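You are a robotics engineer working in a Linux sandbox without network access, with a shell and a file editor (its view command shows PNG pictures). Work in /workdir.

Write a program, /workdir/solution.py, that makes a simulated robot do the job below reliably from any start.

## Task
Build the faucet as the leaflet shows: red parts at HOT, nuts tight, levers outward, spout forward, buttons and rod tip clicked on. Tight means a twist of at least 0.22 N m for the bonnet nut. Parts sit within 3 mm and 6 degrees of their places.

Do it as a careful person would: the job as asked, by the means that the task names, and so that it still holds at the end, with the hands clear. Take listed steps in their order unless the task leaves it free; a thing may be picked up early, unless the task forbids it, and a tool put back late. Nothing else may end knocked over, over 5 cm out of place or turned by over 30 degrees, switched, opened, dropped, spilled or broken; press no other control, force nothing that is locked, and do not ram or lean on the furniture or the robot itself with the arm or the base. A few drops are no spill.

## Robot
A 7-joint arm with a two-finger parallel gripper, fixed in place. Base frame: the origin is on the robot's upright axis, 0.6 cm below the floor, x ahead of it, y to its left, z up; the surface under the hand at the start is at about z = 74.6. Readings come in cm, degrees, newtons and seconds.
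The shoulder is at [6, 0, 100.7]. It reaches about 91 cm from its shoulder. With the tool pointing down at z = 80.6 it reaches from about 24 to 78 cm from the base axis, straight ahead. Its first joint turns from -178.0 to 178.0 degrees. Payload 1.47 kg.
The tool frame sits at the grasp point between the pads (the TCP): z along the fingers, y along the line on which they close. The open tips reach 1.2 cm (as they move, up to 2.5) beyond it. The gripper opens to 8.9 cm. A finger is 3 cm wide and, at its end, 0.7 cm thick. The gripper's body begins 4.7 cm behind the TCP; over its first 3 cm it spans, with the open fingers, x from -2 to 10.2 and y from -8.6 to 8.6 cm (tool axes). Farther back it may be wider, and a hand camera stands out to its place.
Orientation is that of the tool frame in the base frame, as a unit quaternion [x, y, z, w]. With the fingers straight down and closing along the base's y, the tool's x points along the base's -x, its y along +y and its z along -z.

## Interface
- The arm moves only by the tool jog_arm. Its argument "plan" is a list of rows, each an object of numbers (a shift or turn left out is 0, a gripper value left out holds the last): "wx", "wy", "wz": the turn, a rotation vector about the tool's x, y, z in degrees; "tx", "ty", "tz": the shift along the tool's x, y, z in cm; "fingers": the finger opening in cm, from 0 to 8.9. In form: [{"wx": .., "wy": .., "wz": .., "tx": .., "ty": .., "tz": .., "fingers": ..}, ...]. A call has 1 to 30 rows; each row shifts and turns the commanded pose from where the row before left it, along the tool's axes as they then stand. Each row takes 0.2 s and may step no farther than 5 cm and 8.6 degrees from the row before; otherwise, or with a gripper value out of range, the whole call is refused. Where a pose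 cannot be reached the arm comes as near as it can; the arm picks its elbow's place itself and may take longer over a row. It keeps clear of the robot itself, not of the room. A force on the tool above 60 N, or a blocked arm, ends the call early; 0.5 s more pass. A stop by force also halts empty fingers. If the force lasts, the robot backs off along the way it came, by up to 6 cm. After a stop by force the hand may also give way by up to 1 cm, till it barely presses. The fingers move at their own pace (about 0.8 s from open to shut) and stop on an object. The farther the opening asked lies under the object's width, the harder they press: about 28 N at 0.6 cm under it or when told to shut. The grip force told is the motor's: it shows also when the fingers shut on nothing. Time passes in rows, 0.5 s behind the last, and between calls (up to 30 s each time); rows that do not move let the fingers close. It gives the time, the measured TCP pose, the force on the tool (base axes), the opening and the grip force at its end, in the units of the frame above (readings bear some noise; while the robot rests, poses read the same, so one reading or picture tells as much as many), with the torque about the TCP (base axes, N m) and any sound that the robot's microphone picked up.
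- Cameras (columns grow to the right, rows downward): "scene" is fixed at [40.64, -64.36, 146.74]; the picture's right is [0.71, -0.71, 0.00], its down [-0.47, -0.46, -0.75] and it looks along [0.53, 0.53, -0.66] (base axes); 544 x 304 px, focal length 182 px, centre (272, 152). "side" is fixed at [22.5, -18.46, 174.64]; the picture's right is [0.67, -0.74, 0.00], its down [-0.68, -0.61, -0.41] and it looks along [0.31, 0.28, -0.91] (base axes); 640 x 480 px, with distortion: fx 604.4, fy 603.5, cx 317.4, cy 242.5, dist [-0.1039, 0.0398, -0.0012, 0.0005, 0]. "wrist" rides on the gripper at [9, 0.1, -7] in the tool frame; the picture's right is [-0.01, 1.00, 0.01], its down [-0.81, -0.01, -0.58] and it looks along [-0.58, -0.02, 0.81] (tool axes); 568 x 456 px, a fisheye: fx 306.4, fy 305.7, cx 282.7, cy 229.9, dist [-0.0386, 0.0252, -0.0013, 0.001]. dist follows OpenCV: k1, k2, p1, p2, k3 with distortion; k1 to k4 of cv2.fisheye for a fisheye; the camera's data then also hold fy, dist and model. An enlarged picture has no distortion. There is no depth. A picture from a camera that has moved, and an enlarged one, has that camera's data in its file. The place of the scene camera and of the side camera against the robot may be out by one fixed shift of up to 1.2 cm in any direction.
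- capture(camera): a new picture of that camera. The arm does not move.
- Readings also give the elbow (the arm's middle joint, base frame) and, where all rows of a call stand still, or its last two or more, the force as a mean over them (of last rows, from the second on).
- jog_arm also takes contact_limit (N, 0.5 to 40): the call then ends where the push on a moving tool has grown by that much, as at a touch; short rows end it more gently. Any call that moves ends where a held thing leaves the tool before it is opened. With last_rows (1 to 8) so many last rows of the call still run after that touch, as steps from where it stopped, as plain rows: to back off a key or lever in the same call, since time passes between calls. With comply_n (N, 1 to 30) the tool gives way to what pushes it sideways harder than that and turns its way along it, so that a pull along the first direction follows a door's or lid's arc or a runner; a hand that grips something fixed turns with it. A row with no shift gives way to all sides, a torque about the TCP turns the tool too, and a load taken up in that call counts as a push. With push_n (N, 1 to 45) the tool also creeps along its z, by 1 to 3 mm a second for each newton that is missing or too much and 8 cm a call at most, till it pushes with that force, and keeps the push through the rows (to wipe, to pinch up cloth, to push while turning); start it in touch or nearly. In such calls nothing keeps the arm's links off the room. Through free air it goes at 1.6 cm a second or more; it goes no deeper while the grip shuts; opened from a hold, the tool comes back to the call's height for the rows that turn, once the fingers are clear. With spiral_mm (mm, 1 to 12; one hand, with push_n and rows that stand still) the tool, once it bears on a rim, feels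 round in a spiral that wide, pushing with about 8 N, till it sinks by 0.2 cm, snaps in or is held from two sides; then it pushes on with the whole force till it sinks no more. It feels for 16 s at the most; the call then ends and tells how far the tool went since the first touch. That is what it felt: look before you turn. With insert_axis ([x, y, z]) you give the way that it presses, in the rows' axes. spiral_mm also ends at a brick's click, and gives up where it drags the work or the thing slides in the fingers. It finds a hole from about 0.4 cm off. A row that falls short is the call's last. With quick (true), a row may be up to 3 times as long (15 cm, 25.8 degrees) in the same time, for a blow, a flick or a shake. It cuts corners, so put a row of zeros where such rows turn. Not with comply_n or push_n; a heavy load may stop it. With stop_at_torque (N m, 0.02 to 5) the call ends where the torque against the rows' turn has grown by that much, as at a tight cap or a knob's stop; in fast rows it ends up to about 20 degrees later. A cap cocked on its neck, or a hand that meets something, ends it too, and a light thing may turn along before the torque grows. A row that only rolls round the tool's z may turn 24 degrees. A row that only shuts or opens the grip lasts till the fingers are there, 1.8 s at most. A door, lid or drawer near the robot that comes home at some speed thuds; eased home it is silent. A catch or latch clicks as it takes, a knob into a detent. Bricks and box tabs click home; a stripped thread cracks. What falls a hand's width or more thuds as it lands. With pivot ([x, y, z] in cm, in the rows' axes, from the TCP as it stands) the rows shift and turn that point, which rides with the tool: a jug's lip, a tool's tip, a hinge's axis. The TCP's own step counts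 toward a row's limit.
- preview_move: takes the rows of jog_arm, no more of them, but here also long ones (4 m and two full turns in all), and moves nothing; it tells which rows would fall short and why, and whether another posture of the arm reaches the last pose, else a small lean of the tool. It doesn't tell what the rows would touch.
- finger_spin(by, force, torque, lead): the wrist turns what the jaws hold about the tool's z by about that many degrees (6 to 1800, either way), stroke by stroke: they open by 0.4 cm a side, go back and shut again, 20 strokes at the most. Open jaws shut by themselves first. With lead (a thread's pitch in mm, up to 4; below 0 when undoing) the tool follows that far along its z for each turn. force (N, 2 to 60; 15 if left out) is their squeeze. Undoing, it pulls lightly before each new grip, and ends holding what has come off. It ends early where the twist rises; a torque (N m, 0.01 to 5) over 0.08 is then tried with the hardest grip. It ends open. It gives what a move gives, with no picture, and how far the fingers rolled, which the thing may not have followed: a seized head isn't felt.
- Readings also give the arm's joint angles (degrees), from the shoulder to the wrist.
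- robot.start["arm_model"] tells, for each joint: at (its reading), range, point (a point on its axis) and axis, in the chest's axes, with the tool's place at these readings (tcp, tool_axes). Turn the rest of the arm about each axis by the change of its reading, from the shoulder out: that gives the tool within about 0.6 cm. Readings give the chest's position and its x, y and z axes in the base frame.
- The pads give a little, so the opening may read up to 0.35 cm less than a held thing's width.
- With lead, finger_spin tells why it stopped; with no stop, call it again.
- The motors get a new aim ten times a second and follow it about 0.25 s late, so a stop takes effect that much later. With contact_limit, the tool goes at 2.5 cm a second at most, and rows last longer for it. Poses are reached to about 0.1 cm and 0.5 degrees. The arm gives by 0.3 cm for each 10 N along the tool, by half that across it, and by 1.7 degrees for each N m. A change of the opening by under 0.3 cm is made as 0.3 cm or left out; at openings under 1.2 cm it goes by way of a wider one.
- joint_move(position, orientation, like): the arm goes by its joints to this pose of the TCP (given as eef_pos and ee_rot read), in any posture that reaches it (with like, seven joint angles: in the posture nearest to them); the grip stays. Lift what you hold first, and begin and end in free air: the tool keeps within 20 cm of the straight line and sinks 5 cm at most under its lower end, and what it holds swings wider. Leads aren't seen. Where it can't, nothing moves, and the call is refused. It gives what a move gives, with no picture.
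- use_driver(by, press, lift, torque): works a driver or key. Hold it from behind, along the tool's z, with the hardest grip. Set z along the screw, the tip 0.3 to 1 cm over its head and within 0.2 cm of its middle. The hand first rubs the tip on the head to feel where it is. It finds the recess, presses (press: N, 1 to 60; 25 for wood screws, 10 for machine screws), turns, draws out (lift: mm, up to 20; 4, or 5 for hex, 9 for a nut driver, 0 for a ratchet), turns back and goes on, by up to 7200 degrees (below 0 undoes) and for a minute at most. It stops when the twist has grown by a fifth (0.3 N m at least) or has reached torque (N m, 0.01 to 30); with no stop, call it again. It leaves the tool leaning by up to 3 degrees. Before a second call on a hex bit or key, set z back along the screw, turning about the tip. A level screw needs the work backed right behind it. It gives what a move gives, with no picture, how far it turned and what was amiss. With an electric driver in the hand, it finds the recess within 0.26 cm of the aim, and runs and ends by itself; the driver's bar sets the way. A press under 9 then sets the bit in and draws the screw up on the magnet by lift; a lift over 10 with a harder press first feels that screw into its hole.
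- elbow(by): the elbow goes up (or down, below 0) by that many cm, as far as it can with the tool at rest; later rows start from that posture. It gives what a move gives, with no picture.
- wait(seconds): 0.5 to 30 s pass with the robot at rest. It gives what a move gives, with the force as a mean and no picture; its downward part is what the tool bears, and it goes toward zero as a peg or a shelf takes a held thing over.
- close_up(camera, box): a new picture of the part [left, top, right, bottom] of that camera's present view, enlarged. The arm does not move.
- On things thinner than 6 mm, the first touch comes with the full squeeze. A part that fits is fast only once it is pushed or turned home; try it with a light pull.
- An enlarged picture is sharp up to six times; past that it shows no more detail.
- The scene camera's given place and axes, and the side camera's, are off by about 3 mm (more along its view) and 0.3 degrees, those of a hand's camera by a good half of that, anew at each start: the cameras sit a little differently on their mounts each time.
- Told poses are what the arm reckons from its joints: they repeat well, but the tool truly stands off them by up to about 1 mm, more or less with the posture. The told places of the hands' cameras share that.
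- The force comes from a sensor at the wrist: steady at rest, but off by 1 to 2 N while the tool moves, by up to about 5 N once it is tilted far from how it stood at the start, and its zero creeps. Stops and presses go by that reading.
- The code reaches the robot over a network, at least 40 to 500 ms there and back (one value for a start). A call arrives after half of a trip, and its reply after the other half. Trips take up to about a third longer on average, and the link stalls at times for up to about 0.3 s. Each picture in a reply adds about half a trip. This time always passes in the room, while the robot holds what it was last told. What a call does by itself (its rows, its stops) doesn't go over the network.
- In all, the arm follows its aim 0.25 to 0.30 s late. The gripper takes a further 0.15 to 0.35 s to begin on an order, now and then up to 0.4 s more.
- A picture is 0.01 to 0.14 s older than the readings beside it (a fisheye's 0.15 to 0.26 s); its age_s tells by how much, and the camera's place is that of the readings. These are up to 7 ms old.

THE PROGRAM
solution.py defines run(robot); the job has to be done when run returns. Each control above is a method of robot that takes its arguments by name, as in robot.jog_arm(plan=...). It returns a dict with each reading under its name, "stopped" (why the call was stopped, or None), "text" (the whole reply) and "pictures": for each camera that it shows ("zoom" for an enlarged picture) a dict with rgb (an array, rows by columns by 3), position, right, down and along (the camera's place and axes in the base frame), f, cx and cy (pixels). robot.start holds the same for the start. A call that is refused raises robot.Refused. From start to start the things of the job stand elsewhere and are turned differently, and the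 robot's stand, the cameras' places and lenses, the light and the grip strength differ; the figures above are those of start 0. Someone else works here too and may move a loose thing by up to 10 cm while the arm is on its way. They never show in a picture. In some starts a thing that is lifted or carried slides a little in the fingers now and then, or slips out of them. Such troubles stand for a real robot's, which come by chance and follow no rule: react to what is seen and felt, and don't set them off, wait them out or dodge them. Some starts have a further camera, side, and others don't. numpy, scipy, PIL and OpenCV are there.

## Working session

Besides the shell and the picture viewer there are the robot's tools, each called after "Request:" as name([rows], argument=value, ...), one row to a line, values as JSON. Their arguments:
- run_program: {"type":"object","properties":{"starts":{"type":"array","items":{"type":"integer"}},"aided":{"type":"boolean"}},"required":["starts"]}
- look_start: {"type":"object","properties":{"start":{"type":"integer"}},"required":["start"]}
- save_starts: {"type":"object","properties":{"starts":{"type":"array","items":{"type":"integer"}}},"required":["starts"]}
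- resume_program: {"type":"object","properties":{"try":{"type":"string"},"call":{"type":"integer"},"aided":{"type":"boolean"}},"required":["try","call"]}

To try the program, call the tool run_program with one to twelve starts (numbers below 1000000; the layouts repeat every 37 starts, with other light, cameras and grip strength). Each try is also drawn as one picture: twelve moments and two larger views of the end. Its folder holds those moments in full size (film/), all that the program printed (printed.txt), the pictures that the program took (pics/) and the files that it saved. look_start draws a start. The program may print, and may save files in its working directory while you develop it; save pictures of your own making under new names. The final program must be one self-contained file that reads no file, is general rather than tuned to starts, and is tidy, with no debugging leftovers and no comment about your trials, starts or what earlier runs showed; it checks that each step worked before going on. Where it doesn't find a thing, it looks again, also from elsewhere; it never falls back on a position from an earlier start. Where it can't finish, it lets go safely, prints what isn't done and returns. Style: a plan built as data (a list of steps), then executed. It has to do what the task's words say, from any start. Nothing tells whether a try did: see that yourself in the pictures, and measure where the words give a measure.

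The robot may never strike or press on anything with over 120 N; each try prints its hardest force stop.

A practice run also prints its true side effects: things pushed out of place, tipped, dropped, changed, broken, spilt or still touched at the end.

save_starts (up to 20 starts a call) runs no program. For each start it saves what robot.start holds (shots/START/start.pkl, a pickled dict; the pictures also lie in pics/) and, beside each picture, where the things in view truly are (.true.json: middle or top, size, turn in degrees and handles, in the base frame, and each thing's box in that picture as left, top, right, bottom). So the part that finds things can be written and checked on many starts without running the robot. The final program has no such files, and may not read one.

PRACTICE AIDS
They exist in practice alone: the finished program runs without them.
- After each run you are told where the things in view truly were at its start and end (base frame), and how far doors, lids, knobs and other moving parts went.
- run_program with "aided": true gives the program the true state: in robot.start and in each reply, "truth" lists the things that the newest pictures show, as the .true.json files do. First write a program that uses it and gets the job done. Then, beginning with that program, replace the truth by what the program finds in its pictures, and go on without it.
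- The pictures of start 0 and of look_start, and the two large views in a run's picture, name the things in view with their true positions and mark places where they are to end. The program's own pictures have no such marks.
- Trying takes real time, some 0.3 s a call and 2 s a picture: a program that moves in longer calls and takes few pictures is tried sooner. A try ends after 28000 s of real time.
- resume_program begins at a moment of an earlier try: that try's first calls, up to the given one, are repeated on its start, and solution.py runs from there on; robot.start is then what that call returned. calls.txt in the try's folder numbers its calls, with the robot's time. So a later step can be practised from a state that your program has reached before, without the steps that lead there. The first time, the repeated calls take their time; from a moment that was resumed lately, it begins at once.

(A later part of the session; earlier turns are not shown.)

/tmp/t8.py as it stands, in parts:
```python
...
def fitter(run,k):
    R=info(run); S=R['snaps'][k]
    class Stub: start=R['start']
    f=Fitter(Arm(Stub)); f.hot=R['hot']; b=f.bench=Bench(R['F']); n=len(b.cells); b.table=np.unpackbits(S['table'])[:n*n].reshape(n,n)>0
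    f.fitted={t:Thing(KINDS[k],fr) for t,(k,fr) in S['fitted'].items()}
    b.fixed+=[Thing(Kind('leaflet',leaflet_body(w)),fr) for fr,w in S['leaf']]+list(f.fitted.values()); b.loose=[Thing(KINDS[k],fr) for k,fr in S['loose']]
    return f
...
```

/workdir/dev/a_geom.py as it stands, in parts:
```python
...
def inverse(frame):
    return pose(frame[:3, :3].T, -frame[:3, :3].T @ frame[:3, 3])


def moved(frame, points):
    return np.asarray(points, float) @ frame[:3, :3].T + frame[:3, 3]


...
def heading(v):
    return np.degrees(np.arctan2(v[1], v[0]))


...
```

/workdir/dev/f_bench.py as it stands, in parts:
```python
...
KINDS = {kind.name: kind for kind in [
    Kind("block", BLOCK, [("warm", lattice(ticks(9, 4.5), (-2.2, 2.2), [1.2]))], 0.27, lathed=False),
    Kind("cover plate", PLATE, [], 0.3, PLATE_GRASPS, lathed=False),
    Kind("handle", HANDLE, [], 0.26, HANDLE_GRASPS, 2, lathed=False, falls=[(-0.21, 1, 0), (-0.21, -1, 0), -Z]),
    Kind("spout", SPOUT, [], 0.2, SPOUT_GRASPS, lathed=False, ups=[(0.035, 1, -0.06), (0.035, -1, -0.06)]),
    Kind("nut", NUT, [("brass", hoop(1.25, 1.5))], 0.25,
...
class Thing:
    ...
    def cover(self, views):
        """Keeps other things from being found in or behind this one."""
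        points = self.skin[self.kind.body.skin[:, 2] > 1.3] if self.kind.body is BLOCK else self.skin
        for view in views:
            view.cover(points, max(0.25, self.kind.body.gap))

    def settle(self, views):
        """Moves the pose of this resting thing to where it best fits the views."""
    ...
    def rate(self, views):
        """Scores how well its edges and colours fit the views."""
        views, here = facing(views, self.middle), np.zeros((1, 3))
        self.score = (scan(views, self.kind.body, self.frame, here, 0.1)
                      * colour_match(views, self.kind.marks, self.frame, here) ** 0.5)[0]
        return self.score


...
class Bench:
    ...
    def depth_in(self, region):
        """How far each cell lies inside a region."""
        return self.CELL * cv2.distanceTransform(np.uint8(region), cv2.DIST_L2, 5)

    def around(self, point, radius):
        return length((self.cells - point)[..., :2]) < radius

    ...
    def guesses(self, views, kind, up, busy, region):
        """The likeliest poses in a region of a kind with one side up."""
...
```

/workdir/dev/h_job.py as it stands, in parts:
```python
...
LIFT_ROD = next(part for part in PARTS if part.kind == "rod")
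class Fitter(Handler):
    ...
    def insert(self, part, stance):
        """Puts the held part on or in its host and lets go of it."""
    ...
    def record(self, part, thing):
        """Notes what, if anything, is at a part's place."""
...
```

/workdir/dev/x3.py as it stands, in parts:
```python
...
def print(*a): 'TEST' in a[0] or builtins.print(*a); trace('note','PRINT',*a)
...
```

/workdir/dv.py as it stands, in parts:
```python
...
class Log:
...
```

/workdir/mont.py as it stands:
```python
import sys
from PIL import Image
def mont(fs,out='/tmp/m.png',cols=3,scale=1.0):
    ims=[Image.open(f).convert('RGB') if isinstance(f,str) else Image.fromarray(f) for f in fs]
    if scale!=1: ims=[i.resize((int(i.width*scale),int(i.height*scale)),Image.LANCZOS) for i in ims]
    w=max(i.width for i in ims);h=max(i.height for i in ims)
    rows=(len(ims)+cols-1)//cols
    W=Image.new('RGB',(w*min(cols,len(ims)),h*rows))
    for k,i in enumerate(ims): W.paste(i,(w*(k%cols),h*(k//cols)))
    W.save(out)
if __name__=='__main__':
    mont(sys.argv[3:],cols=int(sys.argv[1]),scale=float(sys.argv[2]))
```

```bash
cd /workdir && cat dev/d_arm.py dev/b_model.py
```

```text
# ---------------------------------------------------------------- the arm

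class Setback(Exception):
    """Something did not go as planned; the step may be tried again."""


class Refusal(Setback):
    """The robot refused a call."""


class Impasse(Exception):
    """The job can't be finished."""


def pointing_down(position, yaw, lean=0.0):
    """A tool pose with x (the camera's side) at this heading and the fingers leaning that way."""
    return shift(position) @ turn(yaw * Z) @ turn(-lean * Y) @ turn(180 * X)


def line_of_poses(start, end, step=3.0, swivel=7.0):
    change = turn_of(inverse(start) @ end)
    way = end[:3, 3] - start[:3, 3]
    count = int(np.ceil(max(length(way) / step, length(change) / swivel, 1e-6)))
    return [shift(way * k / count) @ start @ turn(change * k / count) for k in range(1, count + 1)]


class Linkage:
    """The arm's kinematics, with the elbow kept on top."""

    FREE = [0, 1, 3, 4, 5, 6]
    WRIST, REACH = -24.7 * Z, 71.0

    def __init__(self, start):
        model = start["arm_model"]
        chest = pose(np.transpose(start["chest axes"]), start["chest position"])
        self.at, self.limits = np.array(model["at"]), np.array(model["range"]) + [8, -8]
        self.limits[5, 0], self.limits[6] = 6, self.limits[6] + [10, -10]
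        self.points = moved(chest, model["point"])
        self.axes = unit(np.array(model["axis"]) @ chest[:3, :3].T)
        self.tool = chest @ pose(Rotation.from_matrix(np.transpose(model["tool_axes"])).as_matrix(), model["tcp"])
        self.shoulder = self.points[0]

    def bearing(self, point):
        return heading(point - self.shoulder)

    def range_of(self, point):
        return length((point - self.shoulder)[..., :2])

    def raised(self, tool, rise):
        """The pose lifted by so much, and drawn in as far as the arm's reach demands."""
        wrist = moved(tool, self.WRIST) + rise * Z - self.shoulder
        beyond = length(wrist[:2]) - np.sqrt(max((self.REACH - 0.5) ** 2 - wrist[2] ** 2, 0))
        return shift(rise * Z - np.clip(beyond, 0, abs(rise)) * unit(wrist * [1, 1, 0])) @ tool

    def forward(self, angles):
        """The tool's pose and how it changes with each joint (cm and degrees a degree)."""
        chain, points, axes = np.eye(4), [], []
        for point, axis, change in zip(self.points, self.axes, angles - self.at):
            points.append(moved(chain, point))
            axes.append(chain[:3, :3] @ axis)
            joint = turn(axis * change)
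            joint[:3, 3] = point - joint[:3, :3] @ point
            chain = chain @ joint
        tool = chain @ self.tool
        return tool, np.hstack([np.radians(np.cross(axes, tool[:3, 3] - points)), axes]).T

    def solve(self, tool):
        """Joint angles for a tool pose, or None if it is not in easy reach."""
        wrist = moved(tool, self.WRIST)
        if length(wrist - self.shoulder) > self.REACH:
            return None
        bearing = self.bearing(wrist)
        angles = np.array([bearing, 15, 0, 105, 0, 60, 0], float)
        upright = swing(tool[:3, 2], -Z) @ tool
        angles[6] = wrapped(bearing - heading(upright[:3, 0]))
        for _ in range(25):
            here, slopes = self.forward(angles)
            error = np.r_[tool[:3, 3] - here[:3, 3], turn_of(tool @ inverse(here))]
            if length(error) < 0.02:
                angles[6] = wrapped(angles[6])
                within = (angles > self.limits[:, 0]).all() and (angles < self.limits[:, 1]).all()
                return angles if within and angles[3] > 40 else None
            slopes = slopes[:, self.FREE]
            step = np.linalg.solve(slopes.T @ slopes + 1e-4 * np.eye(6), slopes.T @ error)
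            angles[self.FREE] += step * min(1, 25 / np.abs(step).max())
        return None


class Arm:
    """The robot's controls, in terms of poses in the base frame."""

    SIGHT, NOTCH, GIVE = 17, 0.3, 0.06

    def __init__(self, robot):
        self.robot, self.state = robot, robot.start
        self.linkage = Linkage(robot.start)
        self.lens = robot.start["pictures"]["wrist"]
        self.mounts = [inverse(self.tool) @ camera_pose(self.lens)]
        self.mount_error = np.eye(4)
        self.aim = self.tool
        self.clicks = 0
        self.held_width = 0.0

    @property
    def tool(self):
        return pose(Rotation.from_quat(self.state["ee_rot"]).as_matrix(), self.state["eef_pos"])

    @property
    def joints(self):
        return np.array(self.state["joint angles"], float)

    @property
    def opening(self):
        return self.state["grip_width"]

    @property
    def force(self):
        return np.array(self.state.get("mean force", self.state["force"]), float)

    @property
    def mount(self):
        """The camera's told pose in the tool frame, as a mean over the rounded readings."""
        mounts = np.array(self.mounts)
        return pose(Rotation.from_matrix(mounts[:, :3, :3]).mean().as_matrix(), mounts[:, :3, 3].mean(0))

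    def call(self, control, aim=None, **arguments):
        """Calls a control that is to leave the tool commanded to the aim. Gives the reply."""
        try:
            reply = getattr(self.robot, control)(**arguments)
        except self.robot.Refused as refusal:
            raise Refusal(f"{control} was refused: {refusal}") from refusal
        self.state = reply
        self.clicks += any(sound in str(reply.get("heard")) for sound in ("snap", "click"))
        self.aim = self.tool if aim is None or reply["stopped"] else aim
        if "left the tool" in str(reply["stopped"]) or self.held_width and self.opening < self.held_width / 2:
            self.held_width = 0.0
            raise Setback("the part slipped out of the fingers")
        return reply

    def slide(self, goal, step=3.0, opening=None, settle=0, **options):
        """Moves the tool along a straight line. Gives the reason for an early stop, or None."""
        poses = [self.aim, *line_of_poses(self.aim, goal, step), *[goal] * settle]
        changes = [inverse(before) @ after for before, after in zip(poses, poses[1:])]
        rows = [dict(zip(("tx", "ty", "tz", "wx", "wy", "wz"), np.r_[c[:3, 3], turn_of(c)].tolist())) for c in changes]
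        if opening is not None:
            rows[0]["fingers"] = float(np.clip(opening, 0, WIDEST))
        for first in range(0, len(rows), 30):
            plan = rows[first:first + 30]
            stopped = self.call("jog_arm", poses[first + len(plan)], plan=plan, **options)["stopped"]
            if stopped:
                return stopped
        return None

    def move(self, goal, **options):
        """A slide that nothing should stop."""
        stopped = self.slide(goal, **options)
        if stopped:
            raise Setback(f"the arm was stopped ({stopped})")

    def feel(self, goal, limit=5.0, **options):
        """A slow slide that ends at a touch."""
        return self.slide(goal, 0.5, contact_limit=limit, **options)

    def trim(self, goal):
        """Takes out the small error that the joints leave at a goal."""
        for _ in range(3):
            error = goal[:3, 3] - self.tool[:3, 3]
            if length(error) > 0.06:
                self.move(shift(np.clip(0.8 * error, -0.2, 0.2)) @ self.aim)

    def sink(self, goal, limit, idle):
        """Lowers the tool in small steps to the goal, or till it pushes with the limit or a click is heard.

        It gives way to forces from the side; idle is the force that is read in free air. Gives the greatest push.
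        """
        clicks, push = self.clicks, 0.0
        for _ in range(int((self.tool[2, 3] - goal[2, 3]) / self.NOTCH + limit / 3) + 2):
            error, force = goal[:3, 3] - self.tool[:3, 3], self.force - idle
            push = max(push, force[2])
            if error[2] > -0.06 or force[2] > limit:
                break
            if self.clicks > clicks:
                limit = 0
            aside = 0.6 * (error + self.GIVE * force)
            if self.slide(shift([*aside[:2], max(error[2], -self.NOTCH)]) @ self.aim):
                break
        return push

    def relax(self, idle):
        """Yields to the force on the tool till next to none is left."""
        for _ in range(8):
            force, bend = self.force - idle, self.tool[:3, 3] - self.aim[:3, 3]
            if length(force) > 2.0:
                way = 0.6 * bend if length(bend) > 0.3 else self.GIVE * force * [0.4, 0.4, 0.7]
                self.move(shift(way) @ self.aim, step=0.6)

    def grip(self, opening):
        self.held_width = 0.0
        self.call("jog_arm", self.aim, plan=[{"fingers": float(np.clip(opening, 0, WIDEST))}])

    def rest(self):
        """Stands still for a moment. Gives the force on the tool."""
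        self.call("jog_arm", self.aim, plan=[{}, {}])
        return self.force

    def legs_to(self, angles, longest):
        """Joint angles on the way from the present ones to these, about so many degrees apart."""
        if angles is None:
            raise Setback("the arm can't get there")
        count = int(np.abs((angles - self.joints) * [1, 2, 1, 2, 1, 1, 0.4]).max() / longest) + 1
        return np.linspace(self.joints, angles, count + 1)

    def travel(self, goal, lack, opening=None):
        """Goes up, across by the joints, and down; lack(tool) tells by how much a pose is too low."""
        linkage, extra = self.linkage, 0.0
        for _ in range(6):
            start, end = (linkage.raised(tool, max(lack(tool), 0) + extra) for tool in (self.aim, goal))
            first, last = linkage.solve(start), linkage.solve(end)
            if first is None or last is None:
                break
            worst = max(lack(linkage.forward(angles)[0]) for angles in np.linspace(first, last, 16))
            if worst < 1.0:
                break
            extra += worst
        self.move(start, opening=opening)
        for angles in self.legs_to(last, 45)[1:]:
            self.swing_to(linkage.forward(angles)[0], angles)
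        self.come_down(goal)

    def carry(self, goal, lack):
        """Goes to the goal gently, in short legs, and no higher than it has to."""
        linkage = self.linkage
        way = self.legs_to(linkage.solve(linkage.raised(goal, max(lack(goal), 0))), 6)
        for before, after in zip(way, way[1:]):
            tools = [linkage.forward(angles)[0] for angles in np.linspace(before, after, 4)]
            height = max(tool[2, 3] + lack(tool) for tool in tools)
            if height > self.aim[2, 3] + 0.5:
                self.move(linkage.raised(self.aim, height - self.aim[2, 3]), step=1.5)
            self.swing_to(linkage.raised(tools[-1], height - tools[-1][2, 3]), after)
        self.come_down(goal)

    def swing_to(self, tool, like):
        try:
            stopped = self.call("joint_move", tool, position=tool[:3, 3].tolist(), like=like.tolist(),
                                orientation=Rotation.from_matrix(tool[:3, :3]).as_quat().tolist())["stopped"]
        except Refusal as refusal:
            trace("note", refusal)
            stopped = self.slide(tool)
        if stopped:
            raise Setback(f"the arm was stopped ({stopped})")

    def come_down(self, goal):
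        if length((goal - self.aim)[:3, 3]) > 0.5 and self.feel(goal, 7.0):
            raise Setback("the hand met something on its way down")

    def viewpoint(self, spot, distance, swivel=0.0, slants=(0, -10, 10, -20, 20, 30, -30, 40)):
        """A pose in reach from which the camera looks down on the spot, as little aslant as it can."""
        target = moved(self.mount, [0, 0, 0]) + distance * moved(turn(-self.SIGHT * Y), Z)
        for yaw in self.linkage.bearing(spot) + swivel * np.array([1, 0.5, 0]):
            for slant in slants:
                tool = pointing_down(spot, yaw, self.SIGHT + slant) @ shift(-target)
                if self.linkage.range_of(tool[:3, 3]) > 25 and self.linkage.solve(tool) is not None:
                    return tool
        raise Setback("the camera can't be brought there")

    def fisheye(self, points):
        """The pixels of points in the wrist camera's own picture."""
        p = moved(inverse(self.tool @ self.mount @ self.mount_error), points)
        angle = np.arctan2(length(p[:, :2]), p[:, 2])
        bent = angle * np.polyval([*self.lens["dist"][::-1], 1], angle ** 2)
        return unit(p[:, :2]) * bent[:, None] * [self.lens["f"], self.lens["fy"]] + [self.lens["cx"], self.lens["cy"]]

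    def look(self, points, margin):
        """An enlarged picture of the points, with a margin round them, once the arm is at rest."""
        self.rest()
        around = np.reshape(points, (-1, 1, 3)) + margin * unit(lattice(*[(-1, 0, 1)] * 3))
        uv = self.fisheye(around.reshape(-1, 3))
        size = np.array(self.lens["rgb"].shape[1::-1])
        low = np.clip(uv.min(0), 0, size - 40)
        return self.enlarge([*low, *np.clip(uv.max(0), low + 40, size)])

    def enlarge(self, box):
        picture = self.robot.close_up(camera="wrist", box=[float(edge) for edge in box])["pictures"]["zoom"]
        self.mounts.append(inverse(self.tool) @ camera_pose(picture))
        return View(picture, self.mount_error, camera_pose(picture) @ inverse(self.mount), self.opening)


# ---------------------------------------------------------------- the hand

WIDEST = 8.9
FINGER_BOXES, SEEN_BOXES = 8, 9


def fingertip(opening):
    """How far the fingertips reach beyond the TCP; they swing on links 5.5 cm long."""
    return np.sqrt(5.5 ** 2 - (opening / 2 - 0.9) ** 2) - 3.0


@lru_cache(256)
def hand_boxes(opening):
    """Boxes (low and high corner, tool frame) that hold the hand; the camera sees the first ones."""
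    y, z = opening / 2, fingertip(opening)
    finger = [[[-1.45, y, z - 3.7], [1.45, y + 0.2, z - 0.2]],
              [[-1.5, y + 0.2, z - 3.9], [1.5, y + 0.7, z - 0.1]],
              [[-0.8, y + 0.7, z - 4.2], [0.8, y + 1.35, z - 0.8]],
              [[-1.5, y + 0.1, z - 5.2], [1.5, y + 2.0, z - 3.9]]]
    link = [[-1.5, 0, z - 8.5], [1.5, y + 4.3, z - 5.2]]
    housing = [[-2.3, -5.0, -8.0], [2.3, 5.0, -4.7]]
    rest = [[[-3.9, -5.3, -16.0], [3.9, 5.3, -8.0]],
            [[-6.0, -2.0, -12.5], [-3.5, 2.0, -7.6]],
            [[3.0, -1.8, -13.0], [11.8, 1.8, -6.0]],
            [[-5.5, -5.5, -30.0], [5.5, 5.5, -16.0]]]

    def mirrored(box):
        return np.sort(np.multiply(box, [1, -1, 1]), 0)

    return np.array([*finger, *map(mirrored, finger), housing, link, mirrored(link), *rest])


def hand_gaps(points, opening, shut_to):
    """How far points of the tool frame lie from the hand as it comes in along its axis and then shuts.

    Gaps to the hand's body count less than those to the fingers, as its shape is less well known.
    """
    corners = np.concatenate([hand_boxes(opening), hand_boxes(shut_to)], 1)
    low, high = corners.min(1) - 6 * Z, corners.max(1)
    squares = sum(np.maximum(np.abs(p - middle[:, None]) - half[:, None], 0) ** 2
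                  for p, middle, half in zip(points.T, (high + low).T / 2, (high - low).T / 2))
    return np.sqrt(np.minimum(squares[:FINGER_BOXES].min(0), squares[FINGER_BOXES:].min(0) / 6))


def box_corners(boxes):
    return np.where(lattice(*[(0, 1)] * 3), boxes[:, 1:], boxes[:, :1]).reshape(-1, 3)


def finger_body(opening):
    """The two finger plates with their pads, in the tool frame."""
    solids = []
    for side in (0, 180):
        face = turn(side * Z) @ shift([0, opening / 2, fingertip(opening)]) @ turn(-90 * X)
        solids += [(Slab((3.06, 4.0, 0.5), 0.24), face @ shift([0, 2.04, 0.22])),
                   (Slab((2.98, 3.72, 0.22), 0.33), face @ shift([0, 2.0, 0]))]
    return Body(*solids, gap=0.1)


# ---------------------------------------------------------------- the shapes of the job
# A part's frame has its origin under its axis, with z up as it is fitted. The faucet's frame has
# its origin on the deck under the spout post, with x to the back.

SPAN, GUIDE, LABEL, DECK = 5.1, 2.6, -3.8, 3.0

VALVE_POST = Lathe([(0, 0), (1.3, 0), (1.3, 4.1), (1.2, 4.2), (0.88, 4.2), (0.78, 4.1), (0.78, 1.2), (0, 1.2)], [6])
SPOUT_POST = Lathe([(0, 0), (1.1, 0), (1.1, 3.78), (1.1, 3.96), (1.1, 5.0), (0.9, 5.2), (0, 5.2)])
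ROD_GUIDE = Lathe([(0, 0), (0.59, 0), (0.59, 1.68), (0.42, 1.68), (0.32, 1.58), (0.32, 0.2), (0, 0.2)], [5])
POSTS = Body((VALVE_POST, shift(SPAN * Y)), (VALVE_POST, shift(-SPAN * Y)), SPOUT_POST, (ROD_GUIDE, shift(GUIDE * X)))
STONE = Body((Slab((11.0, 21.0, DECK)), shift([0.4, 0, -DECK])),
             *[(Slab((13.4, 3.0, 1.3)), shift([0.35, y, -DECK])) for y in (-7.7, 7.7)], gap=0.35)

BLOCK_BASE = Slab((20.0, 6.0, 1.2))
CUP = Lathe([(0.72, 1.2), (1.39, 1.2), (1.39, 2.65), (0.72, 2.65)])
BLOCK = Body(BLOCK_BASE, (CUP, shift(-7.5 * X)), (CUP, shift(-2.5 * X)),
             (Lathe([(0.33, 1.2), (0.95, 1.2), (0.95, 2.65), (0.33, 2.65)]), shift(2.5 * X)),
             (Lathe([(0, 1.2), (1.12, 1.2), (1.12, 3.7), (0, 3.7)]), shift(7.5 * X)), gap=0.3)

PLATE = Body((Slab((5.8, 15.6, 1.8), 1.26, [(-0.71, SPAN, 1.34), (-0.71, -SPAN, 1.34), (-0.71, 0, 1.135),
                                            (GUIDE - 0.71, 0, 0.63)]), shift(0.71 * X)), gap=0.25)
SEAT = Body(Lathe([(0, 0), (0.65, 0), (0.75, 0.1), (0.75, 1.3), (0.65, 1.4), (0, 1.4)]), gap=0.1)
CARTRIDGE = Body(Lathe([(0, 0), (0.63, 0), (0.75, 0.12), (0.75, 1.6), (1.15, 1.6), (1.15, 1.94), (1.09, 2.0),
                        (0.72, 2.0), (0.72, 2.94), (0.66, 3.0), (0.39, 3.0), (0.39, 4.7), (0.3, 4.8), (0, 4.8)]),
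                 gap=0.12)
NUT = Body(Lathe([(1.42, 0), (1.68, 0), (1.68, 1.5), (1.59, 1.6), (0.82, 1.6), (0.77, 1.55), (0.77, 1.3),
                  (1.34, 1.3), (1.34, 0.1)], [2, 7]))
ROD = Body(Lathe([(0, 0), (0.2, 0), (0.3, 0.1), (0.3, 7.1), (0.2, 7.2), (0, 7.2)]), gap=0.1)
ROD_ENDS = Body(Lathe([(0, 0), (0.2, 0), (0.3, 0.1), (0.3, 0.3), (0, 0.3)], [3]),
                Lathe([(0, 6.9), (0.3, 6.9), (0.3, 7.1), (0.2, 7.2), (0, 7.2)], [1]), gap=0.04)
ROD_TIP = Body(Lathe([(0.42, 0), (0.8, 0), (0.8, 1.02), (0.8, 1.5), (0.5, 1.8), (0, 1.8), (0, 1.0), (0.32, 1.0),
                      (0.32, 0.1)], [7]), gap=0.1)
RING = Body(Lathe([(1.23, 0), (1.66, 0), (1.66, 0.9), (1.23, 0.9), (1.13, 0.8), (1.13, 0.1)]))
BUTTON = Body(Lathe([(0, 0), (0.5, 0), (0.6, 0.1), (0.6, 0.7), (0.95, 0.7), (0.95, 1.4), (0.75, 1.6), (0, 1.6)]),
              gap=0.1)
HUB = Lathe([(1.8, 0), (2.15, 0), (2.15, 3.65), (1.85, 4.7), (1.3, 5.63), (1.2, 5.63), (1.2, 6.2), (1.1, 6.3),
             (0.72, 6.3), (0.62, 6.2), (0.62, 5.6), (0, 5.6), (0, 3.6), (1.8, 3.6)], [3, 10, 13])
HANDLE = Body(HUB, (Slab((0.8, 1.39, 6.1), 0.3), shift([1.05, 0, 4.83]) @ turn(84 * Y)), gap=0.2)
BEND = np.radians(np.linspace(0, 168.7, 43))
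SPOUT_LINE = np.vstack([spaced([0, 0, 4.0], [0, 0, 7.02], 0.28),
                        np.column_stack([4 * np.cos(BEND) - 4, 0 * BEND, 7.16 + 4 * np.sin(BEND)])])
SPOUT = Body(Lathe([(1.44, 0), (1.59, 0), (1.59, 2.9), (0.95, 4.02), (0, 4.02), (0, 2.6), (1.13, 2.6), (1.13, 0.3)],
                   [6, 7]),
             Tube(SPOUT_LINE, 0.945),
             (Lathe([(0, -0.19), (1.03, -0.19), (1.03, 1.18), (0, 1.18)]), shift(SPOUT_LINE[-1]) @ turn(-168.7 * Y)),
             gap=0.2)


def leaflet_body(width):
    """The leaflet on its stand, which leans back from its front edge."""
    return Body((Slab((0.75 * width, width, 0.2)), turn(-66 * Y) @ shift([0.375 * width, 0, -0.2])), gap=1.0)
```

```bash
cd /workdir && cat dev/c_view.py; cat /tmp/t8.py; cat res.py; cat tv.py ev.sh
```

```text
# ---------------------------------------------------------------- pictures

HUES = {"red": 355, "blue": 215, "brass": 42}


class View:
    """An enlarged picture of the wrist camera, with the hand's pose when it was taken."""

    SECTORS = 12

    def __init__(self, picture, mount_error, tool, opening):
        self.rgb = np.asarray(picture["rgb"], np.uint8)
        self.told = camera_pose(picture)
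        self.frame = self.told @ mount_error
        self.f, self.centre = picture["f"], np.array([picture["cx"] - 0.5, picture["cy"] - 0.5])
        self.size = np.array(self.rgb.shape[1::-1])
        self.tool, self.opening = tool, opening
        self._responses = {}

    @property
    def eye(self):
        return self.frame[:3, 3]

    def pixels(self, points, to_camera=None):
        p = moved(inverse(self.frame) if to_camera is None else to_camera, points)
        return self.centre + self.f * p[..., :2] / np.maximum(p[..., 2:], 1e-3)

    def on_level(self, pixels, z):
        """Where the rays through these pixels meet a level plane."""
        flat = (np.asarray(pixels, float) - self.centre) / self.f
        rays = flat @ self.frame[:3, :2].T + self.frame[:3, 2]
        return self.eye + rays * (z - self.eye[2]) / np.minimum(rays[..., 2:], -1e-3)

    def scale(self, point):
        """Pixels to the cm at a point."""
        return self.f / max(self.depth(point), 1e-3)

    def frames(self, points, border=3):
        """Which points lie within the picture."""
        uv = self.pixels(points)
        return (uv > border).all(-1) & (uv < self.size - 1 - border).all(-1)

    def past_hand(self, points):
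        """Which points are not behind the hand."""
        to_tool = inverse(self.tool)
        eye = moved(to_tool, self.eye)
        rays = moved(to_tool, points) - eye + 1e-9
        boxes = hand_boxes(self.opening)[:SEEN_BOXES] + [[0.03], [-0.03]]
        crossings = (boxes[None] - eye) / rays[:, None, None]
        enters, leaves = crossings.min(2).max(2), crossings.max(2).min(2)
        return ~((enters < np.minimum(leaves, 1)) & (enters > 0)).any(1)

    def shows(self, points):
        return self.frames(points) & self.past_hand(points)

    def depth(self, points):
        return (points - self.eye) @ self.frame[:3, 2]

    @cached_property
    def backdrop(self):
        """For each pixel, the depth at which the hand or a known thing ends the search for others."""
        depths = np.pad(np.full(self.size[::-1] - 2, 1e3, np.float32), 1)
        for box in hand_boxes(self.opening)[:SEEN_BOXES]:
            corners = moved(self.tool, box_corners(box[None]))
            hull = cv2.convexHull(self.pixels(corners).clip(-2e4, 2e4).astype(np.int32))
            cv2.fillConvexPoly(depths, hull, self.depth(corners).mean())
        return depths

    def cover(self, points, radius):
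        """Makes a known thing, given by points on it, a part of the backdrop."""
        points = points[self.frames(points, 0)]
        if len(points):
            columns, rows = np.rint(self.pixels(points)).astype(int).T
            depths = np.full(self.backdrop.shape, 1e3, np.float32)
            np.minimum.at(depths, (rows, columns), self.depth(points) - 0.5)
            span = 2 * min(int(radius * self.scale(points.mean(0)) + 0.5), 25) + 1
            disc = cv2.getStructuringElement(cv2.MORPH_ELLIPSE, (span, span))
            np.minimum(self.backdrop, cv2.erode(depths, disc), out=self.backdrop)

    def uncovered(self, points):
        return self.depth(points) < self.sample(self.backdrop, points)

    def outline(self, body, frame, screens=(), gap=None):
        """The body's visible edge points (in its own frame), their pixels and their normals."""
        eye = moved(inverse(frame), self.eye)
        points, tangents = body.sketch(eye, gap) if gap else body.edges(eye, body.gap)
        world = moved(frame, points)
        seen = np.full(len(world), True) if gap else self.shows(world)
        for other, place in screens:
            back = inverse(place)
            seen &= ~other.hides(moved(back, world), moved(back, self.eye))
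        uv = self.pixels(world[seen])
        along = unit(self.pixels(moved(frame, points[seen] + 0.01 * tangents[seen])) - uv)
        return points[seen], uv, along[:, ::-1] * [-1, 1]

    @property
    def smooth(self):
        return cv2.GaussianBlur(np.float32(self.rgb), (0, 0), 1.1)

    @cached_property
    def tints(self):
        """For each colour that matters in the job, a map (0 to 255) of where it is."""
        smooth = self.smooth
        hue, saturation, value = cv2.split(cv2.cvtColor(smooth / 255, cv2.COLOR_RGB2HSV))
        strong = ramp(saturation, 0.35, 0.65) * ramp(value, 0.06, 0.14)
        warmth = np.log((smooth[..., 0] + 12) / (smooth[..., 2] + 12))
        tone, grain = np.log(value + 0.08), self.f / 80
        mottle = cv2.GaussianBlur(np.abs(tone - cv2.GaussianBlur(tone, (0, 0), grain)), (0, 0), grain)
        coarse = cv2.resize(np.uint8(255 * value), None, fx=0.7 / grain, fy=0.7 / grain, interpolation=cv2.INTER_AREA)
        lightness = 255 * value / (1.0 + cv2.resize(cv2.medianBlur(coarse, 15), value.shape[::-1]))
        maps = {"warm": ramp(warmth, -0.1, 0.5), "cool": ramp(warmth, 0.1, -0.5),
                "dark": ramp(lightness, 0.8, 0.5) * (1 - strong), "steel": ramp(lightness, 0.3, 0.7) * (1 - strong),
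                "pale": ramp(lightness, 0.9, 1.25) * (1 - strong),
                "speckled": ramp(mottle, 0.06, 0.16), "plain": ramp(mottle, 0.16, 0.06),
                **{name: strong * ramp(np.abs(wrapped(hue - middle)), 32, 17) for name, middle in HUES.items()}}
        return {name: np.uint8(255 * share) for name, share in maps.items()}

    def tint(self, colour, points):
        """How much (0 to 1) of a colour is seen at points in space."""
        return self.sample(self.tints[colour], points) / 255

    @property
    def chroma(self):
        tone = np.log(cv2.blur(self.smooth, (3, 3)) + 8)
        return tone - tone.mean(2, keepdims=True)

    def sample(self, image, points):
        """The values of a map of this picture at points in space; 0 outside of it."""
        uv = np.rint(self.pixels(points)).astype(int)
        inside = np.clip(uv, 0, self.size - 1)
        return (image[inside[..., 1], inside[..., 0]].T * (inside == uv).all(-1).T).T

    @cached_property
    def gradients(self):
        """Colour gradients along the columns and the rows, in hundredths of a just visible edge."""
        tone = np.sqrt(self.smooth + 12)
        both = np.dstack([cv2.Sobel(tone, cv2.CV_32F, 1, 0), cv2.Sobel(tone, cv2.CV_32F, 0, 1)]) / 8
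        return np.int16(100 * both / (0.035 + 2.6 * min(np.percentile(length(both[::3, ::3]), 25), 0.06)))

    @cached_property
    def ridges(self):
        """The strength (0 to 1) of the thinned edges, and the direction across them."""
        gx, gy = np.dsplit(np.float32(self.gradients) / 100, 2)
        xx, yy, xy = (gx * gx).sum(2), (gy * gy).sum(2), (gx * gy).sum(2)
        angle = 0.5 * np.arctan2(2 * xy, xx - yy)
        size = np.sqrt(np.hypot(xx - yy, 2 * xy))
        rows, columns = np.indices(size.shape, np.float32)

        def beside(step):
            return cv2.remap(size, columns + step * np.cos(angle), rows + step * np.sin(angle),
                             cv2.INTER_LINEAR, borderMode=cv2.BORDER_REPLICATE)

        crest = (size >= beside(1)) & (size >= beside(-1))
        sharp = size - 0.8 * np.minimum(beside(4), beside(-4))
        return np.float16([np.clip((sharp - 0.6) / 1.6, 0, 1) * crest, angle])

    @cached_property
    def from_edges(self):
        """How many pixels each pixel lies from an edge."""
        edges = (self.ridges[0] > 0.25) & (cv2.erode(self.backdrop, np.ones((9, 9))) > 18)
        return cv2.convertScaleAbs(cv2.distanceTransform(np.uint8(~edges), cv2.DIST_L2, 3))

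    def responses(self, slack):
        """For each direction, a map of how well an edge point fits, less the chance of clutter.

        The maps have the coarser a pitch the greater the slack; that pitch is given with them.
        """
        if slack not in self._responses:
            strength, angle = np.float32(self.ridges)
            disc = cv2.getStructuringElement(cv2.MORPH_ELLIPSE, (2 * slack + 1,) * 2)
            maps, pitch = [], 1 if slack < 2 else 2 if slack < 8 else 4
            for sector in range(self.SECTORS):
                agree = np.clip(4 * np.cos(2 * angle - np.float32(2 * np.pi * sector / self.SECTORS)) - 2.8, 0, 1)
                near = cv2.GaussianBlur(cv2.dilate(strength * agree, disc), (0, 0), 0.5 * slack)
                near -= 0.7 * cv2.blur(near, (12 * slack + 25,) * 2)
                maps.append(np.int8(120 * cv2.resize(near, None, fx=1 / pitch, fy=1 / pitch)))
            self._responses[slack] = np.array(maps), pitch
        return self._responses[slack]

    def edge_offsets(self, uv, normals, reach):
        """How far along each normal the likeliest edge lies, and how clear it is (0 to 1)."""
        steps = np.arange(-np.ceil(reach) - 4, np.ceil(reach) + 5)
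        along = normals[:, ::-1] * [-1, 1]
        across = lengthwise = 0
        for aside in (-2, 0, 2):
            at = ((uv + aside * along)[:, None] + steps[:, None] * normals[:, None]).astype(np.float32)
            g = cv2.remap(self.gradients, at[..., 0], at[..., 1], cv2.INTER_LINEAR).reshape(len(uv), -1, 2, 3)
            across = across + np.einsum("nsdc,nd->nsc", g, normals) / 300
            lengthwise = lengthwise + np.einsum("nsdc,nd->nsc", g, along) / 300
        size = length(across)
        before, here, after = size[:, 3:-5], size[:, 4:-4], size[:, 5:-3]
        sharp = here - 0.8 * np.minimum(size[:, :-8], size[:, 8:]) - 2 * length(lengthwise)[:, 4:-4]
        clear = np.clip((sharp - 0.2) / 1.4, 0, 1) * ((here >= before) & (here > after))
        offsets = steps[4:-4] + np.clip(0.5 * (after - before) / np.maximum(2 * here - before - after, 1e-6), -1, 1)
        best = np.argmax(clear * np.exp(-1.5 * (offsets / reach) ** 2), 1)
        return offsets[np.arange(len(uv)), best], clear[np.arange(len(uv)), best]


def camera_pose(picture):
    axes = np.column_stack([picture["right"], picture["down"], picture["along"]])
    return pose(Rotation.from_matrix(axes).as_matrix(), picture["position"])


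def adjust(sights, spread, reach):
    """Fits parameters so that the edges of bodies fall on those in pictures.

    sights(x) lists (view, body, pose, screens) for the parameters x, and spread tells how far
    each parameter is likely to be from zero. Gives x and the share of the edges that then fit.
    """
    spread = np.asarray(spread, float)
    free = np.flatnonzero(spread)
    x, share = np.zeros(len(spread)), 0.0
    for stage in (1, 1, 0.6, 0.6, 0.35, 0.35, 0.2, 0.1, 0, 0):
        varied = [sights(x + 1e-3 * np.eye(len(x))[i]) for i in free]
        normal, pull = np.diag(spread[free] ** -2.0), -x[free] / spread[free] ** 2
        hits = []
        for k, (view, body, frame, screens) in enumerate(sights(x)):
            points, uv, normals = view.outline(body, frame, screens)
            if len(uv) < 8:
                continue
            scale = view.scale(moved(frame, points.mean(0)))
            finest = max(2.0, 0.04 * scale)
            window = max(finest, stage * reach * scale)
            offsets, clear = view.edge_offsets(uv, normals, window)
            slopes = np.column_stack([((view.pixels(moved(v[k][2], points)) - uv) * normals).sum(1) / 1e-3
                                      for v in varied])
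            weights = clear * np.maximum(1 - (offsets / (1.2 * window)) ** 2, 0) ** 2
            normal += slopes.T * weights @ slopes / window ** 2
            pull += slopes.T @ (weights * offsets) / window ** 2
            hits.append(clear * np.maximum(1 - (offsets / finest) ** 2, 0))
        if not hits:
            return x, 0.0
        x[free] += np.linalg.solve(normal, pull)
        share = float(np.concatenate(hits).mean())
    return x, share


def refine(views, body, frame, spread, reach=0.25, screens=()):
    """The pose near the given one at which the body fits the views best, and how well it fits."""
    pivot = moved(frame, body.middle)
    change, share = adjust(lambda x: [(v, body, nudged(frame, x, pivot), screens) for v in views], spread, reach)
    return nudged(frame, change, pivot), share


def scan(views, body, frame, shifts, slack, screens=()):
    """How well the body's edges fit the views for each of many shifts of its pose."""
    total, count = np.zeros(len(shifts)), np.ones(len(shifts))
    for view in views:
        points, _, normals = view.outline(body, frame, screens, max(body.gap, 1.5 * slack))
        wanted = slack * view.scale(moved(frame, body.middle))
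        maps, pitch = view.responses(min((1, 2, 3, 5, 8, 12), key=lambda s: abs(np.log(s / wanted))))
        sectors = np.round(np.arctan2(normals[:, 1], normals[:, 0]) / np.pi * view.SECTORS).astype(int) % view.SECTORS
        local, slides = moved(inverse(view.frame) @ frame, points), shifts @ view.frame[:3, :3]
        x, y, z = slides.T.astype(np.float32)[:, :, None] + local.T.astype(np.float32)[:, None]
        zoom = np.float32(view.f) / np.maximum(z, 1)
        columns, rows = (np.clip(p * zoom + np.float32(c + 0.5), 0, int(n) - 1).astype(np.int32)
                         for p, c, n in zip((x, y), view.centre, view.size))
        seen = z < view.backdrop[rows, columns]
        total += (maps[sectors, rows * seen // pitch, columns * seen // pitch] * seen).sum(1) / 120
        count += seen.sum(1) + 0.4 * len(points) / len(views)
    return total / count


def colour_match(views, marks, frame, shifts):
    """How well marks, as (colour, points), fit the views for each of many shifts of their frame."""
    match = np.ones(len(shifts))
    for colour, points in marks:
        places = moved(frame, points) + shifts[:, None]
        seen = [view.uncovered(places) for view in views]
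        found = sum((view.tint(colour, places) * s).sum(1) for view, s in zip(views, seen))
        match *= (found / np.maximum(sum(s.sum(1) for s in seen), 1)) ** (1 / len(marks))
    return match


def best_fit(views, body, frames, shifts, slack, screens=(), handicaps=0.0):
    """The best of all the shifts of all the frames."""
    scores = np.array([scan(views, body, frame, shifts, slack, screens) for frame in frames]) - handicaps
    which, where = np.unravel_index(scores.argmax(), scores.shape)
    return shift(shifts[where]) @ frames[which]


def ticks(half, step):
    return np.arange(-round(half / step), round(half / step) + 1) * step


def square(half, step):
    return lattice(ticks(half, step), ticks(half, step), [0])


from dv import *
import re,dv
def trace(w,*a):
    if w=='inspect': f,st,th,sh,c=a; e=inverse(f.place_of(st))@th.frame; print(f'   d{e[:3,3].round(2)}{turn_of(e).round(1)} {sh:.2f}',end='')
dv.trace=trace
def fitter(run,k):
    R=info(run); S=R['snaps'][k]
    class Stub: start=R['start']
    f=Fitter(Arm(Stub)); f.hot=R['hot']; b=f.bench=Bench(R['F']); n=len(b.cells); b.table=np.unpackbits(S['table'])[:n*n].reshape(n,n)>0
    f.fitted={t:Thing(KINDS[k],fr) for t,(k,fr) in S['fitted'].items()}
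    b.fixed+=[Thing(Kind('leaflet',leaflet_body(w)),fr) for fr,w in S['leaf']]+list(f.fitted.values()); b.loose=[Thing(KINDS[k],fr) for k,fr in S['loose']]
    return f
if __name__=='__main__':
  for run,k,n in [('025_start42',18,166),('025_start42',19,168),('025_start47',18,171),('025_start47',19,173),('025_start37',18,164),('025_start37',19,166),('025_start39',12,139),('025_start39',18,178),('025_start39',19,180)]:
    f=fitter(run,k); L=Log(run); t=time.time(); f.recognise(PLAN[k].arguments[0],[L[n-2],L[n-1]]); print(' ',run,n,round(time.time()-t,1),heading(L.F[:3,0]).round(1))
# usage: res.py RUN:STEP[:CALL[:python;flags]] ... -> writes dev/x4.py, builds, prints the call numbers
import sys,pickle,zlib,base64,os
out=[]
for a in sys.argv[1:]:
    run,k,call,extra=(a.split(':',3)+['',''])[:4]; k=int(k)
    R=pickle.load(open(f'/workdir/runs/{run}/info.pkl','rb')); R['snaps']={k:R['snaps'][k]}
    t=R['snaps'][k]['t']; L=[l.split() for l in open(f'/workdir/runs/{run}/calls.txt') if l[0].isdigit()]
    l=[l for l in L if l[0]==call][0] if call else min(L,key=lambda l:abs(float(l[1])-t))
    print(run,l); out.append((float(l[1]),R,k,extra))
open('/workdir/dev/x4.py','w').write(f"import zlib,base64\nRESUME=pickle.loads(zlib.decompress(base64.b64decode({base64.b64encode(zlib.compress(pickle.dumps(out)))!r})))\nNEG=False\n")
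os.system('cd /workdir && ./build.sh dev/x2.py dev/x3.py dev/x4.py')
import sys,re
L=open(f'/workdir/runs/{sys.argv[1]}/trace.txt').read()
L=re.sub(r'\[ +','[',L); L=re.sub(r' +\]',']',L); L=re.sub(r' +',' ',L); L=re.sub(r'-0\.(?=[ \]])','0',L); L=re.sub(r'(\d)\.(?=[ \]])',r'\1',L); L=re.sub(r'(?<![\d])0\.(\d)',r'.\1',L); L=re.sub(r'\n\[\d+\|\d+\] twist',' tw',L)
L=L.split('\n'); on=len(sys.argv)<3; n=0
for l in L:
    if len(sys.argv)>2 and '=====' in l: on=bool(re.search(sys.argv[2],l))
    if on and n<(int(sys.argv[3]) if len(sys.argv)>3 else 999): print(l[:260]); n+=1
#!/bin/bash
# events only
for r in "$@"; do echo "## $r"; python3 /workdir/tv.py $r | grep -E "take|PRINT|search|reseat|straighten|thud|left the|spiral|limit" | sed -E 's/; the commanded.*(one|o|ro) / /; s/\|[0-9]+\]/]/; s/ \[\]$//; s/ cost//; s/PRINT [^:]*:/P/' | cut -c1-120 | awk '{k=$0; sub(/^\[[0-9]+\] /,"",k); if(k!=p) print; p=k}'; done
```

```bash
cd /workdir && python3 tv.py 037_start74 | cut -c1-200 | head -90; cat dv.py
```

```text
[0|1] ===== 8 lift rod 844.3 1 1
[3|17] sighted rod d[-.05 .02 0] .83 
[4|23] sighted rod d[-.01 .01 0] .70 
[5|58] hold kept[-.03 -.04 0][.8 0 0] .62 slid[-.03 -.04 0][.8 0 0] .62
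[7|76] lying [[0 .86 .51 41.23]
 [0 -.51 .86 -36.96]
 [1 0 0 74.98]
 [0 0 0 1]]
[12|96] sighted rod d[0 .01 0] .56 
[12|98] ! jog_arm stopped in row 1: the force on the tool changed by as much a [.2 -.4 -.2] w 2.24 before [.7 -.9 -1.1] [-.01 -.02 -.03] at [-9 -48 0]
[13|100] sighted rod d[0 .01 0] .90 
[14|126] hold kept[0 0 -.01][0 0 0] .57 slid[0 0 -.01][0 0 0] .57
[15|128] host posts d[-.01 .02 0] .59
[15|142] sunk left .00 at[2.64 .03 0] F[0 -1 11]
[15|146] []
[17|157] inspect d[0 0 0][0 .2 -2.9] .64 col1.00
[17|158] ===== 9 rod tip 1011.5 151 7
[19|166] take rod tip sc.58 s0 @[-6.6 -18.7 -2.1] cost .0+.0+.4 lean0 to[3 0 6] []
[20|172] sighted rod tip d[-.03 .01 0] .93 
[21|175] sighted rod tip d[0 -.01 0] .94 
[22|192] hold kept[-.03 0 .02][0 -.1 0] .80 slid[-.04 0 .02][0 -.2 0] .79
[23|194] host rod d[0 0 0] .85
[23|202] sunk left -.20 at[2.77 .02 6.15] F[0 0 7]
[25|215] inspect d[.04 .04 -.01][0 .1 0] .80 col1.00
[25|215] click
[25|233] pressed tip z8.00 F[-2 -1 49] clicks0 bend[1.26 .32 3.31]
[25|238] PRINT rod tip: it does not catch on this end of the rod
[25|238] take rod tip sc.00 s0 @[2.6 0 7.1] cost .0+.4+.0 lean0 to[-8 24 -3] []
[26|242] sighted rod tip d[-.07 -.05 0] .96 
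[27|245] sighted rod tip d[-.02 0 0] .91 
[28|257] hold kept[-.05 -.01 .03][.1 0 0] .83 slid[-.05 -.01 .03][.1 -.1 0] .83
[28|265] take rod sc.00 s0 @[2.6 0 3.6] cost 4.7+.0+.7 lean45 to[-9 41 -2] []
[29|273] sighted rod d[.13 -.02 0] .79 
[30|276] sighted rod d[-.11 .02 -.01] .78 
[31|296] hold kept[.01 .02 .03][.2 0 0] .63 slid[.01 .02 .03][.3 0 0] .66
[33|315] inspect d[.35 .32 -.25][0 .2 0] .10 col.90
[33|315] inspect d[.57 .54 .94][-12.6 -8 .4] .11 col.88
[35|323] inspect d[0 0 0][3.2 2.2 -2.9] .07 col1.00
[35|323] inspect d[0 0 0][3.2 2.2 -2.9] .07 col1.00
[37|332] take rod sc.44 s1 @[-7.5 37.4 -2.3] cost 5.8+.1+1.0 lean75 to[3 0 0] []
[38|339] sighted rod d[-.05 -.1 0] .57 
[38|344] ! jog_arm stopped in row 1: the force on the tool changed by as much a [.5 -.3 -1.1] w 2.24 before [.5 -1 -1.7] [-.04 -.01 .08] at [-9 40 0]
[39|346] sighted rod d[.03 -.06 0] .48 
[40|368] hold kept[.01 .1 .01][-.1 0 0] .13 slid[.77 .04 -.17][-.1 -.1 0] .47
[41|370] host posts d[-.01 -.01 0] .53
[41|375] sunk left 2.22 at[2.63 .01 2.22] F[0 0 9]
[41|378] ! jog_arm stopped in row 3: the held thing left the tool; the commande [.2 .4 -1] w .0 before [.3 .6 .2] [-.02 .03 .04] at [4 -2 8]
[41|378] PRINT lift rod: the part slipped out of the fingers
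[46|406] inspect d[0 0 0][3.5 2.6 -2.9] .04 col1.00
[46|406] inspect d[0 0 0][3.5 2.6 -2.9] .04 col1.00
[46|406] search rod
[51|427] search rod
[54|445] joint_move was refused: it found no way there; nothing moved
[54|447] joint_move was refused: it found no way there; nothing moved
[75|541] search rod
[84|579] search rod
[86|587] take spout sc.38 s0 @[8.8 -35.6 -1.2] cost .0+1.0+.2 lean90 to[-2 -54 -1] []
[87|593] sighted spout d[-.03 .01 .08] .54 
[88|598] sighted spout d[-.04 -.01 .03] .50 
[89|609] hold kept[.09 -.14 -.03][0 0 -2] .48 slid[.1 -.14 -.03][0 0 -2] .49
[98|656] search rod
[100|664] take handle sc.57 s0 @[13.1 -.4 .1] cost .0+.5+.4 lean0 to[-5 39 -3] []
[101|670] sighted handle d[0 0 0] .73 
[102|676] sighted handle d[-.03 0 .01] .73 
[103|690] hold kept[.01 0 -.01][.1 0 .1] .77 slid[.01 0 -.01][.1 0 .1] .77
[112|737] search rod
[114|746] take handle sc.59 s0 @[10.5 13.4 .1] cost .0+.5+.4 lean0 to[-6 -28 -3] []
[115|752] sighted handle d[-.03 -.07 .01] .71 
[116|755] sighted handle d[.01 .04 0] .74 
[117|774] hold kept[-.01 0 -.02][0 -.3 -.2] .76 slid[-.01 0 -.02][0 -.3 -.2] .76
[126|820] search rod
[129|837] joint_move was refused: it found no way there; nothing moved
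[150|929] search rod
[159|968] search rod
[168|1008] search rod
[169|1016] joint_move was refused: it found no way there; nothing moved
[177|1048] search rod
[186|1087] search rod
[195|1125] search rod
[204|1163] search rod
[213|1201] search rod
[222|1238] search rod
[231|1277] search rod
[240|1314] search rod
[240|1314] PRINT FAILED no rod was found

import pickle,sys,time
import numpy as np
np.set_printoptions(precision=3,suppress=True,linewidth=170)
import glob
for _f in sorted(glob.glob('/workdir/dev/[a-h]_*.py')): exec(compile(open(_f).read(),_f,'exec'))
from mont import mont
def oldlog(run,fix=np.eye(4)):
    L=pickle.load(open(f'/workdir/runs/{run}/log.pkl','rb')); out={}
    for tag,pic,p,R,w,tr in L: out.setdefault(tag,[]).append(View(unz(pic),fix,pose(R,p),w))
    return out
def draw(view,items,k=1,gain=1.0):
    im=np.clip(255*(view.rgb/255)**(1/gain),0,255).astype(np.uint8)
    im=cv2.resize(im,None,fx=k,fy=k,interpolation=cv2.INTER_CUBIC)
    for it in items:
        _,uv,n=view.outline(it[0],it[1],it[2] if len(it)>2 else ())
        if not len(uv): continue
        o,c=view.edge_offsets(uv,n,2.5)
        for p,oo,cc in zip(uv,o,c):
            cv2.circle(im,tuple(np.round(((p+.5)*k-.5)*8).astype(int).tolist()),9,(0,255,0) if cc>.3 and abs(oo)<2 else (255,0,255),-1,cv2.LINE_AA,3)
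    return im
def fitdims(sights,x0,spread,windows=(12,12,8,8,5,5,3,3,2,2,2),verbose=True):
    """like adjust, but bodies depend on x as well"""
    x0=np.array(x0,float); x=x0.copy(); spread=np.array(spread,float); free=np.flatnonzero(spread)
    for w in windows:
        S=sights(x); V=[sights(x+1e-5*np.eye(len(x))[i]) for i in free]
        N=np.diag(spread[free]**-2.); b=-(x-x0)[free]/spread[free]**2; hits=[];res=[]
        for k,(view,body,fr,scr) in enumerate(S):
            eye=moved(inverse(fr),view.eye); P,Tn=body.all_edges(eye,body.gap)
            seen=~body.hides(P,eye)&view.shows(moved(fr,P))
            uv=view.pixels(moved(fr,P[seen])); n=unit(view.pixels(moved(fr,P[seen]+.01*Tn[seen]))-uv)[:,::-1]*[-1,1]
            o,c=view.edge_offsets(uv,n,w); J=[]
            for v in V:
                Q=v[k][1].all_edges(eye,body.gap)[0]
                if len(Q)!=len(P): Q=P
                J.append(((view.pixels(moved(v[k][2],Q[seen]))-uv)*n).sum(1)/1e-5)
            J=np.array(J).T; W=c*np.maximum(1-(o/(1.2*w))**2,0)**2
            N+=J.T*W@J/w**2*4; b+=J.T@(W*o)/w**2*4; hits.append(W.mean()); res.append(np.sqrt((W*o*o).sum()/W.sum()))
        x[free]+=np.linalg.solve(N,b)
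    if verbose: print('hits',np.round(hits,2),'rms',np.round(res,2))
    return x
def P6(x): return shift(x[:3])@turn(x[3:6])
SURV={2:'018_start2',**{k:f'019_start{k}' for k in (0,3,4,5,7,8,9,10,11)}}
DECKS={0:77.62,2:76.02,3:76.68,4:76.95,5:77.65,6:76.43,7:77.12,8:77.02,9:76.88,10:76.65,11:76.12}
def info(run): return pickle.load(open(f'/workdir/runs/{run}/info.pkl','rb'))
NM={'bonnet nut':'nut','cold cartridge':'blue cartridge','hot cartridge':'red cartridge','cold index button':'blue button','hot index button':'red button','cover plate':'plate','faucet handle':'handle','lift rod':'rod','lift rod tip':'rod tip','spout':'spout','spout ring':'ring','valve seat':'seat','parts block':'block'}

def unz(pic): return pic if pic['rgb'].ndim==3 else {**pic,'rgb':cv2.imdecode(pic['rgb'],1)}
def trace(*a): pass
class Log:
    def __init__(s,run): s.L=pickle.load(open(f'/workdir/runs/{run}/log.pkl','rb')); s.I=info(run); s.F=s.I['F']
    def __getitem__(s,i): tag,pic,p,R,w,tr=s.L[i]; return View(unz(pic),s.I['fix'],pose(R,p),w)
    def rgb(s,i): return unz(s.L[i][1])['rgb']
```

```bash
cd /workdir && cat > /tmp/t10.py <<'E'
import sys; sys.path.insert(0,'/tmp')
from t8 import *
f=fitter('037_start74',9); L=Log('037_start74'); b=f.bench; F=b.faucet
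f.record(LIFT_ROD,None); kind=KINDS['rod']; b.upset.add(kind)
views=[L[i] for i in (41,42,43)]
spot=moved(F,[4,-2,-3]); region=b.around(spot,17)
for t in b.fixed+b.loose: t.cover(views)
inner, busy = region & (b.depth_in(b.table) > 0.8), b.table & (b.depth_in(~region) < 11)
busy=b.busy(views,busy)
g=b.guesses(views,kind,X,busy,inner)
for fr in g:
    t=Thing(kind,fr).settle(views); print(moved(inverse(F),t.middle),heading((inverse(F)@t.frame)[:3,2]),t.rate(views))
ims=[v.rgb for v in views]+[np.dstack([np.uint8(np.clip(v.backdrop*5,0,255))]*3) for v in views]
mont(ims,cols=3,scale=.9)
E
./py /tmp/t10.py; grep -i "rod" runs/037_start74/printed.txt | head
```

```text
[ 12.    -17.162  -2.707] 72.81528434049393 0.26877694576809624
[-2.206 -3.98   2.053] -95.84264842812307 0.14179573043114274
[ 0.082 -7.748  2.052] -18.18801597494537 0.18901834407535942
rod tip: it does not catch on this end of the rod
lift rod: the part slipped out of the fingers
FAILED no rod was found
```

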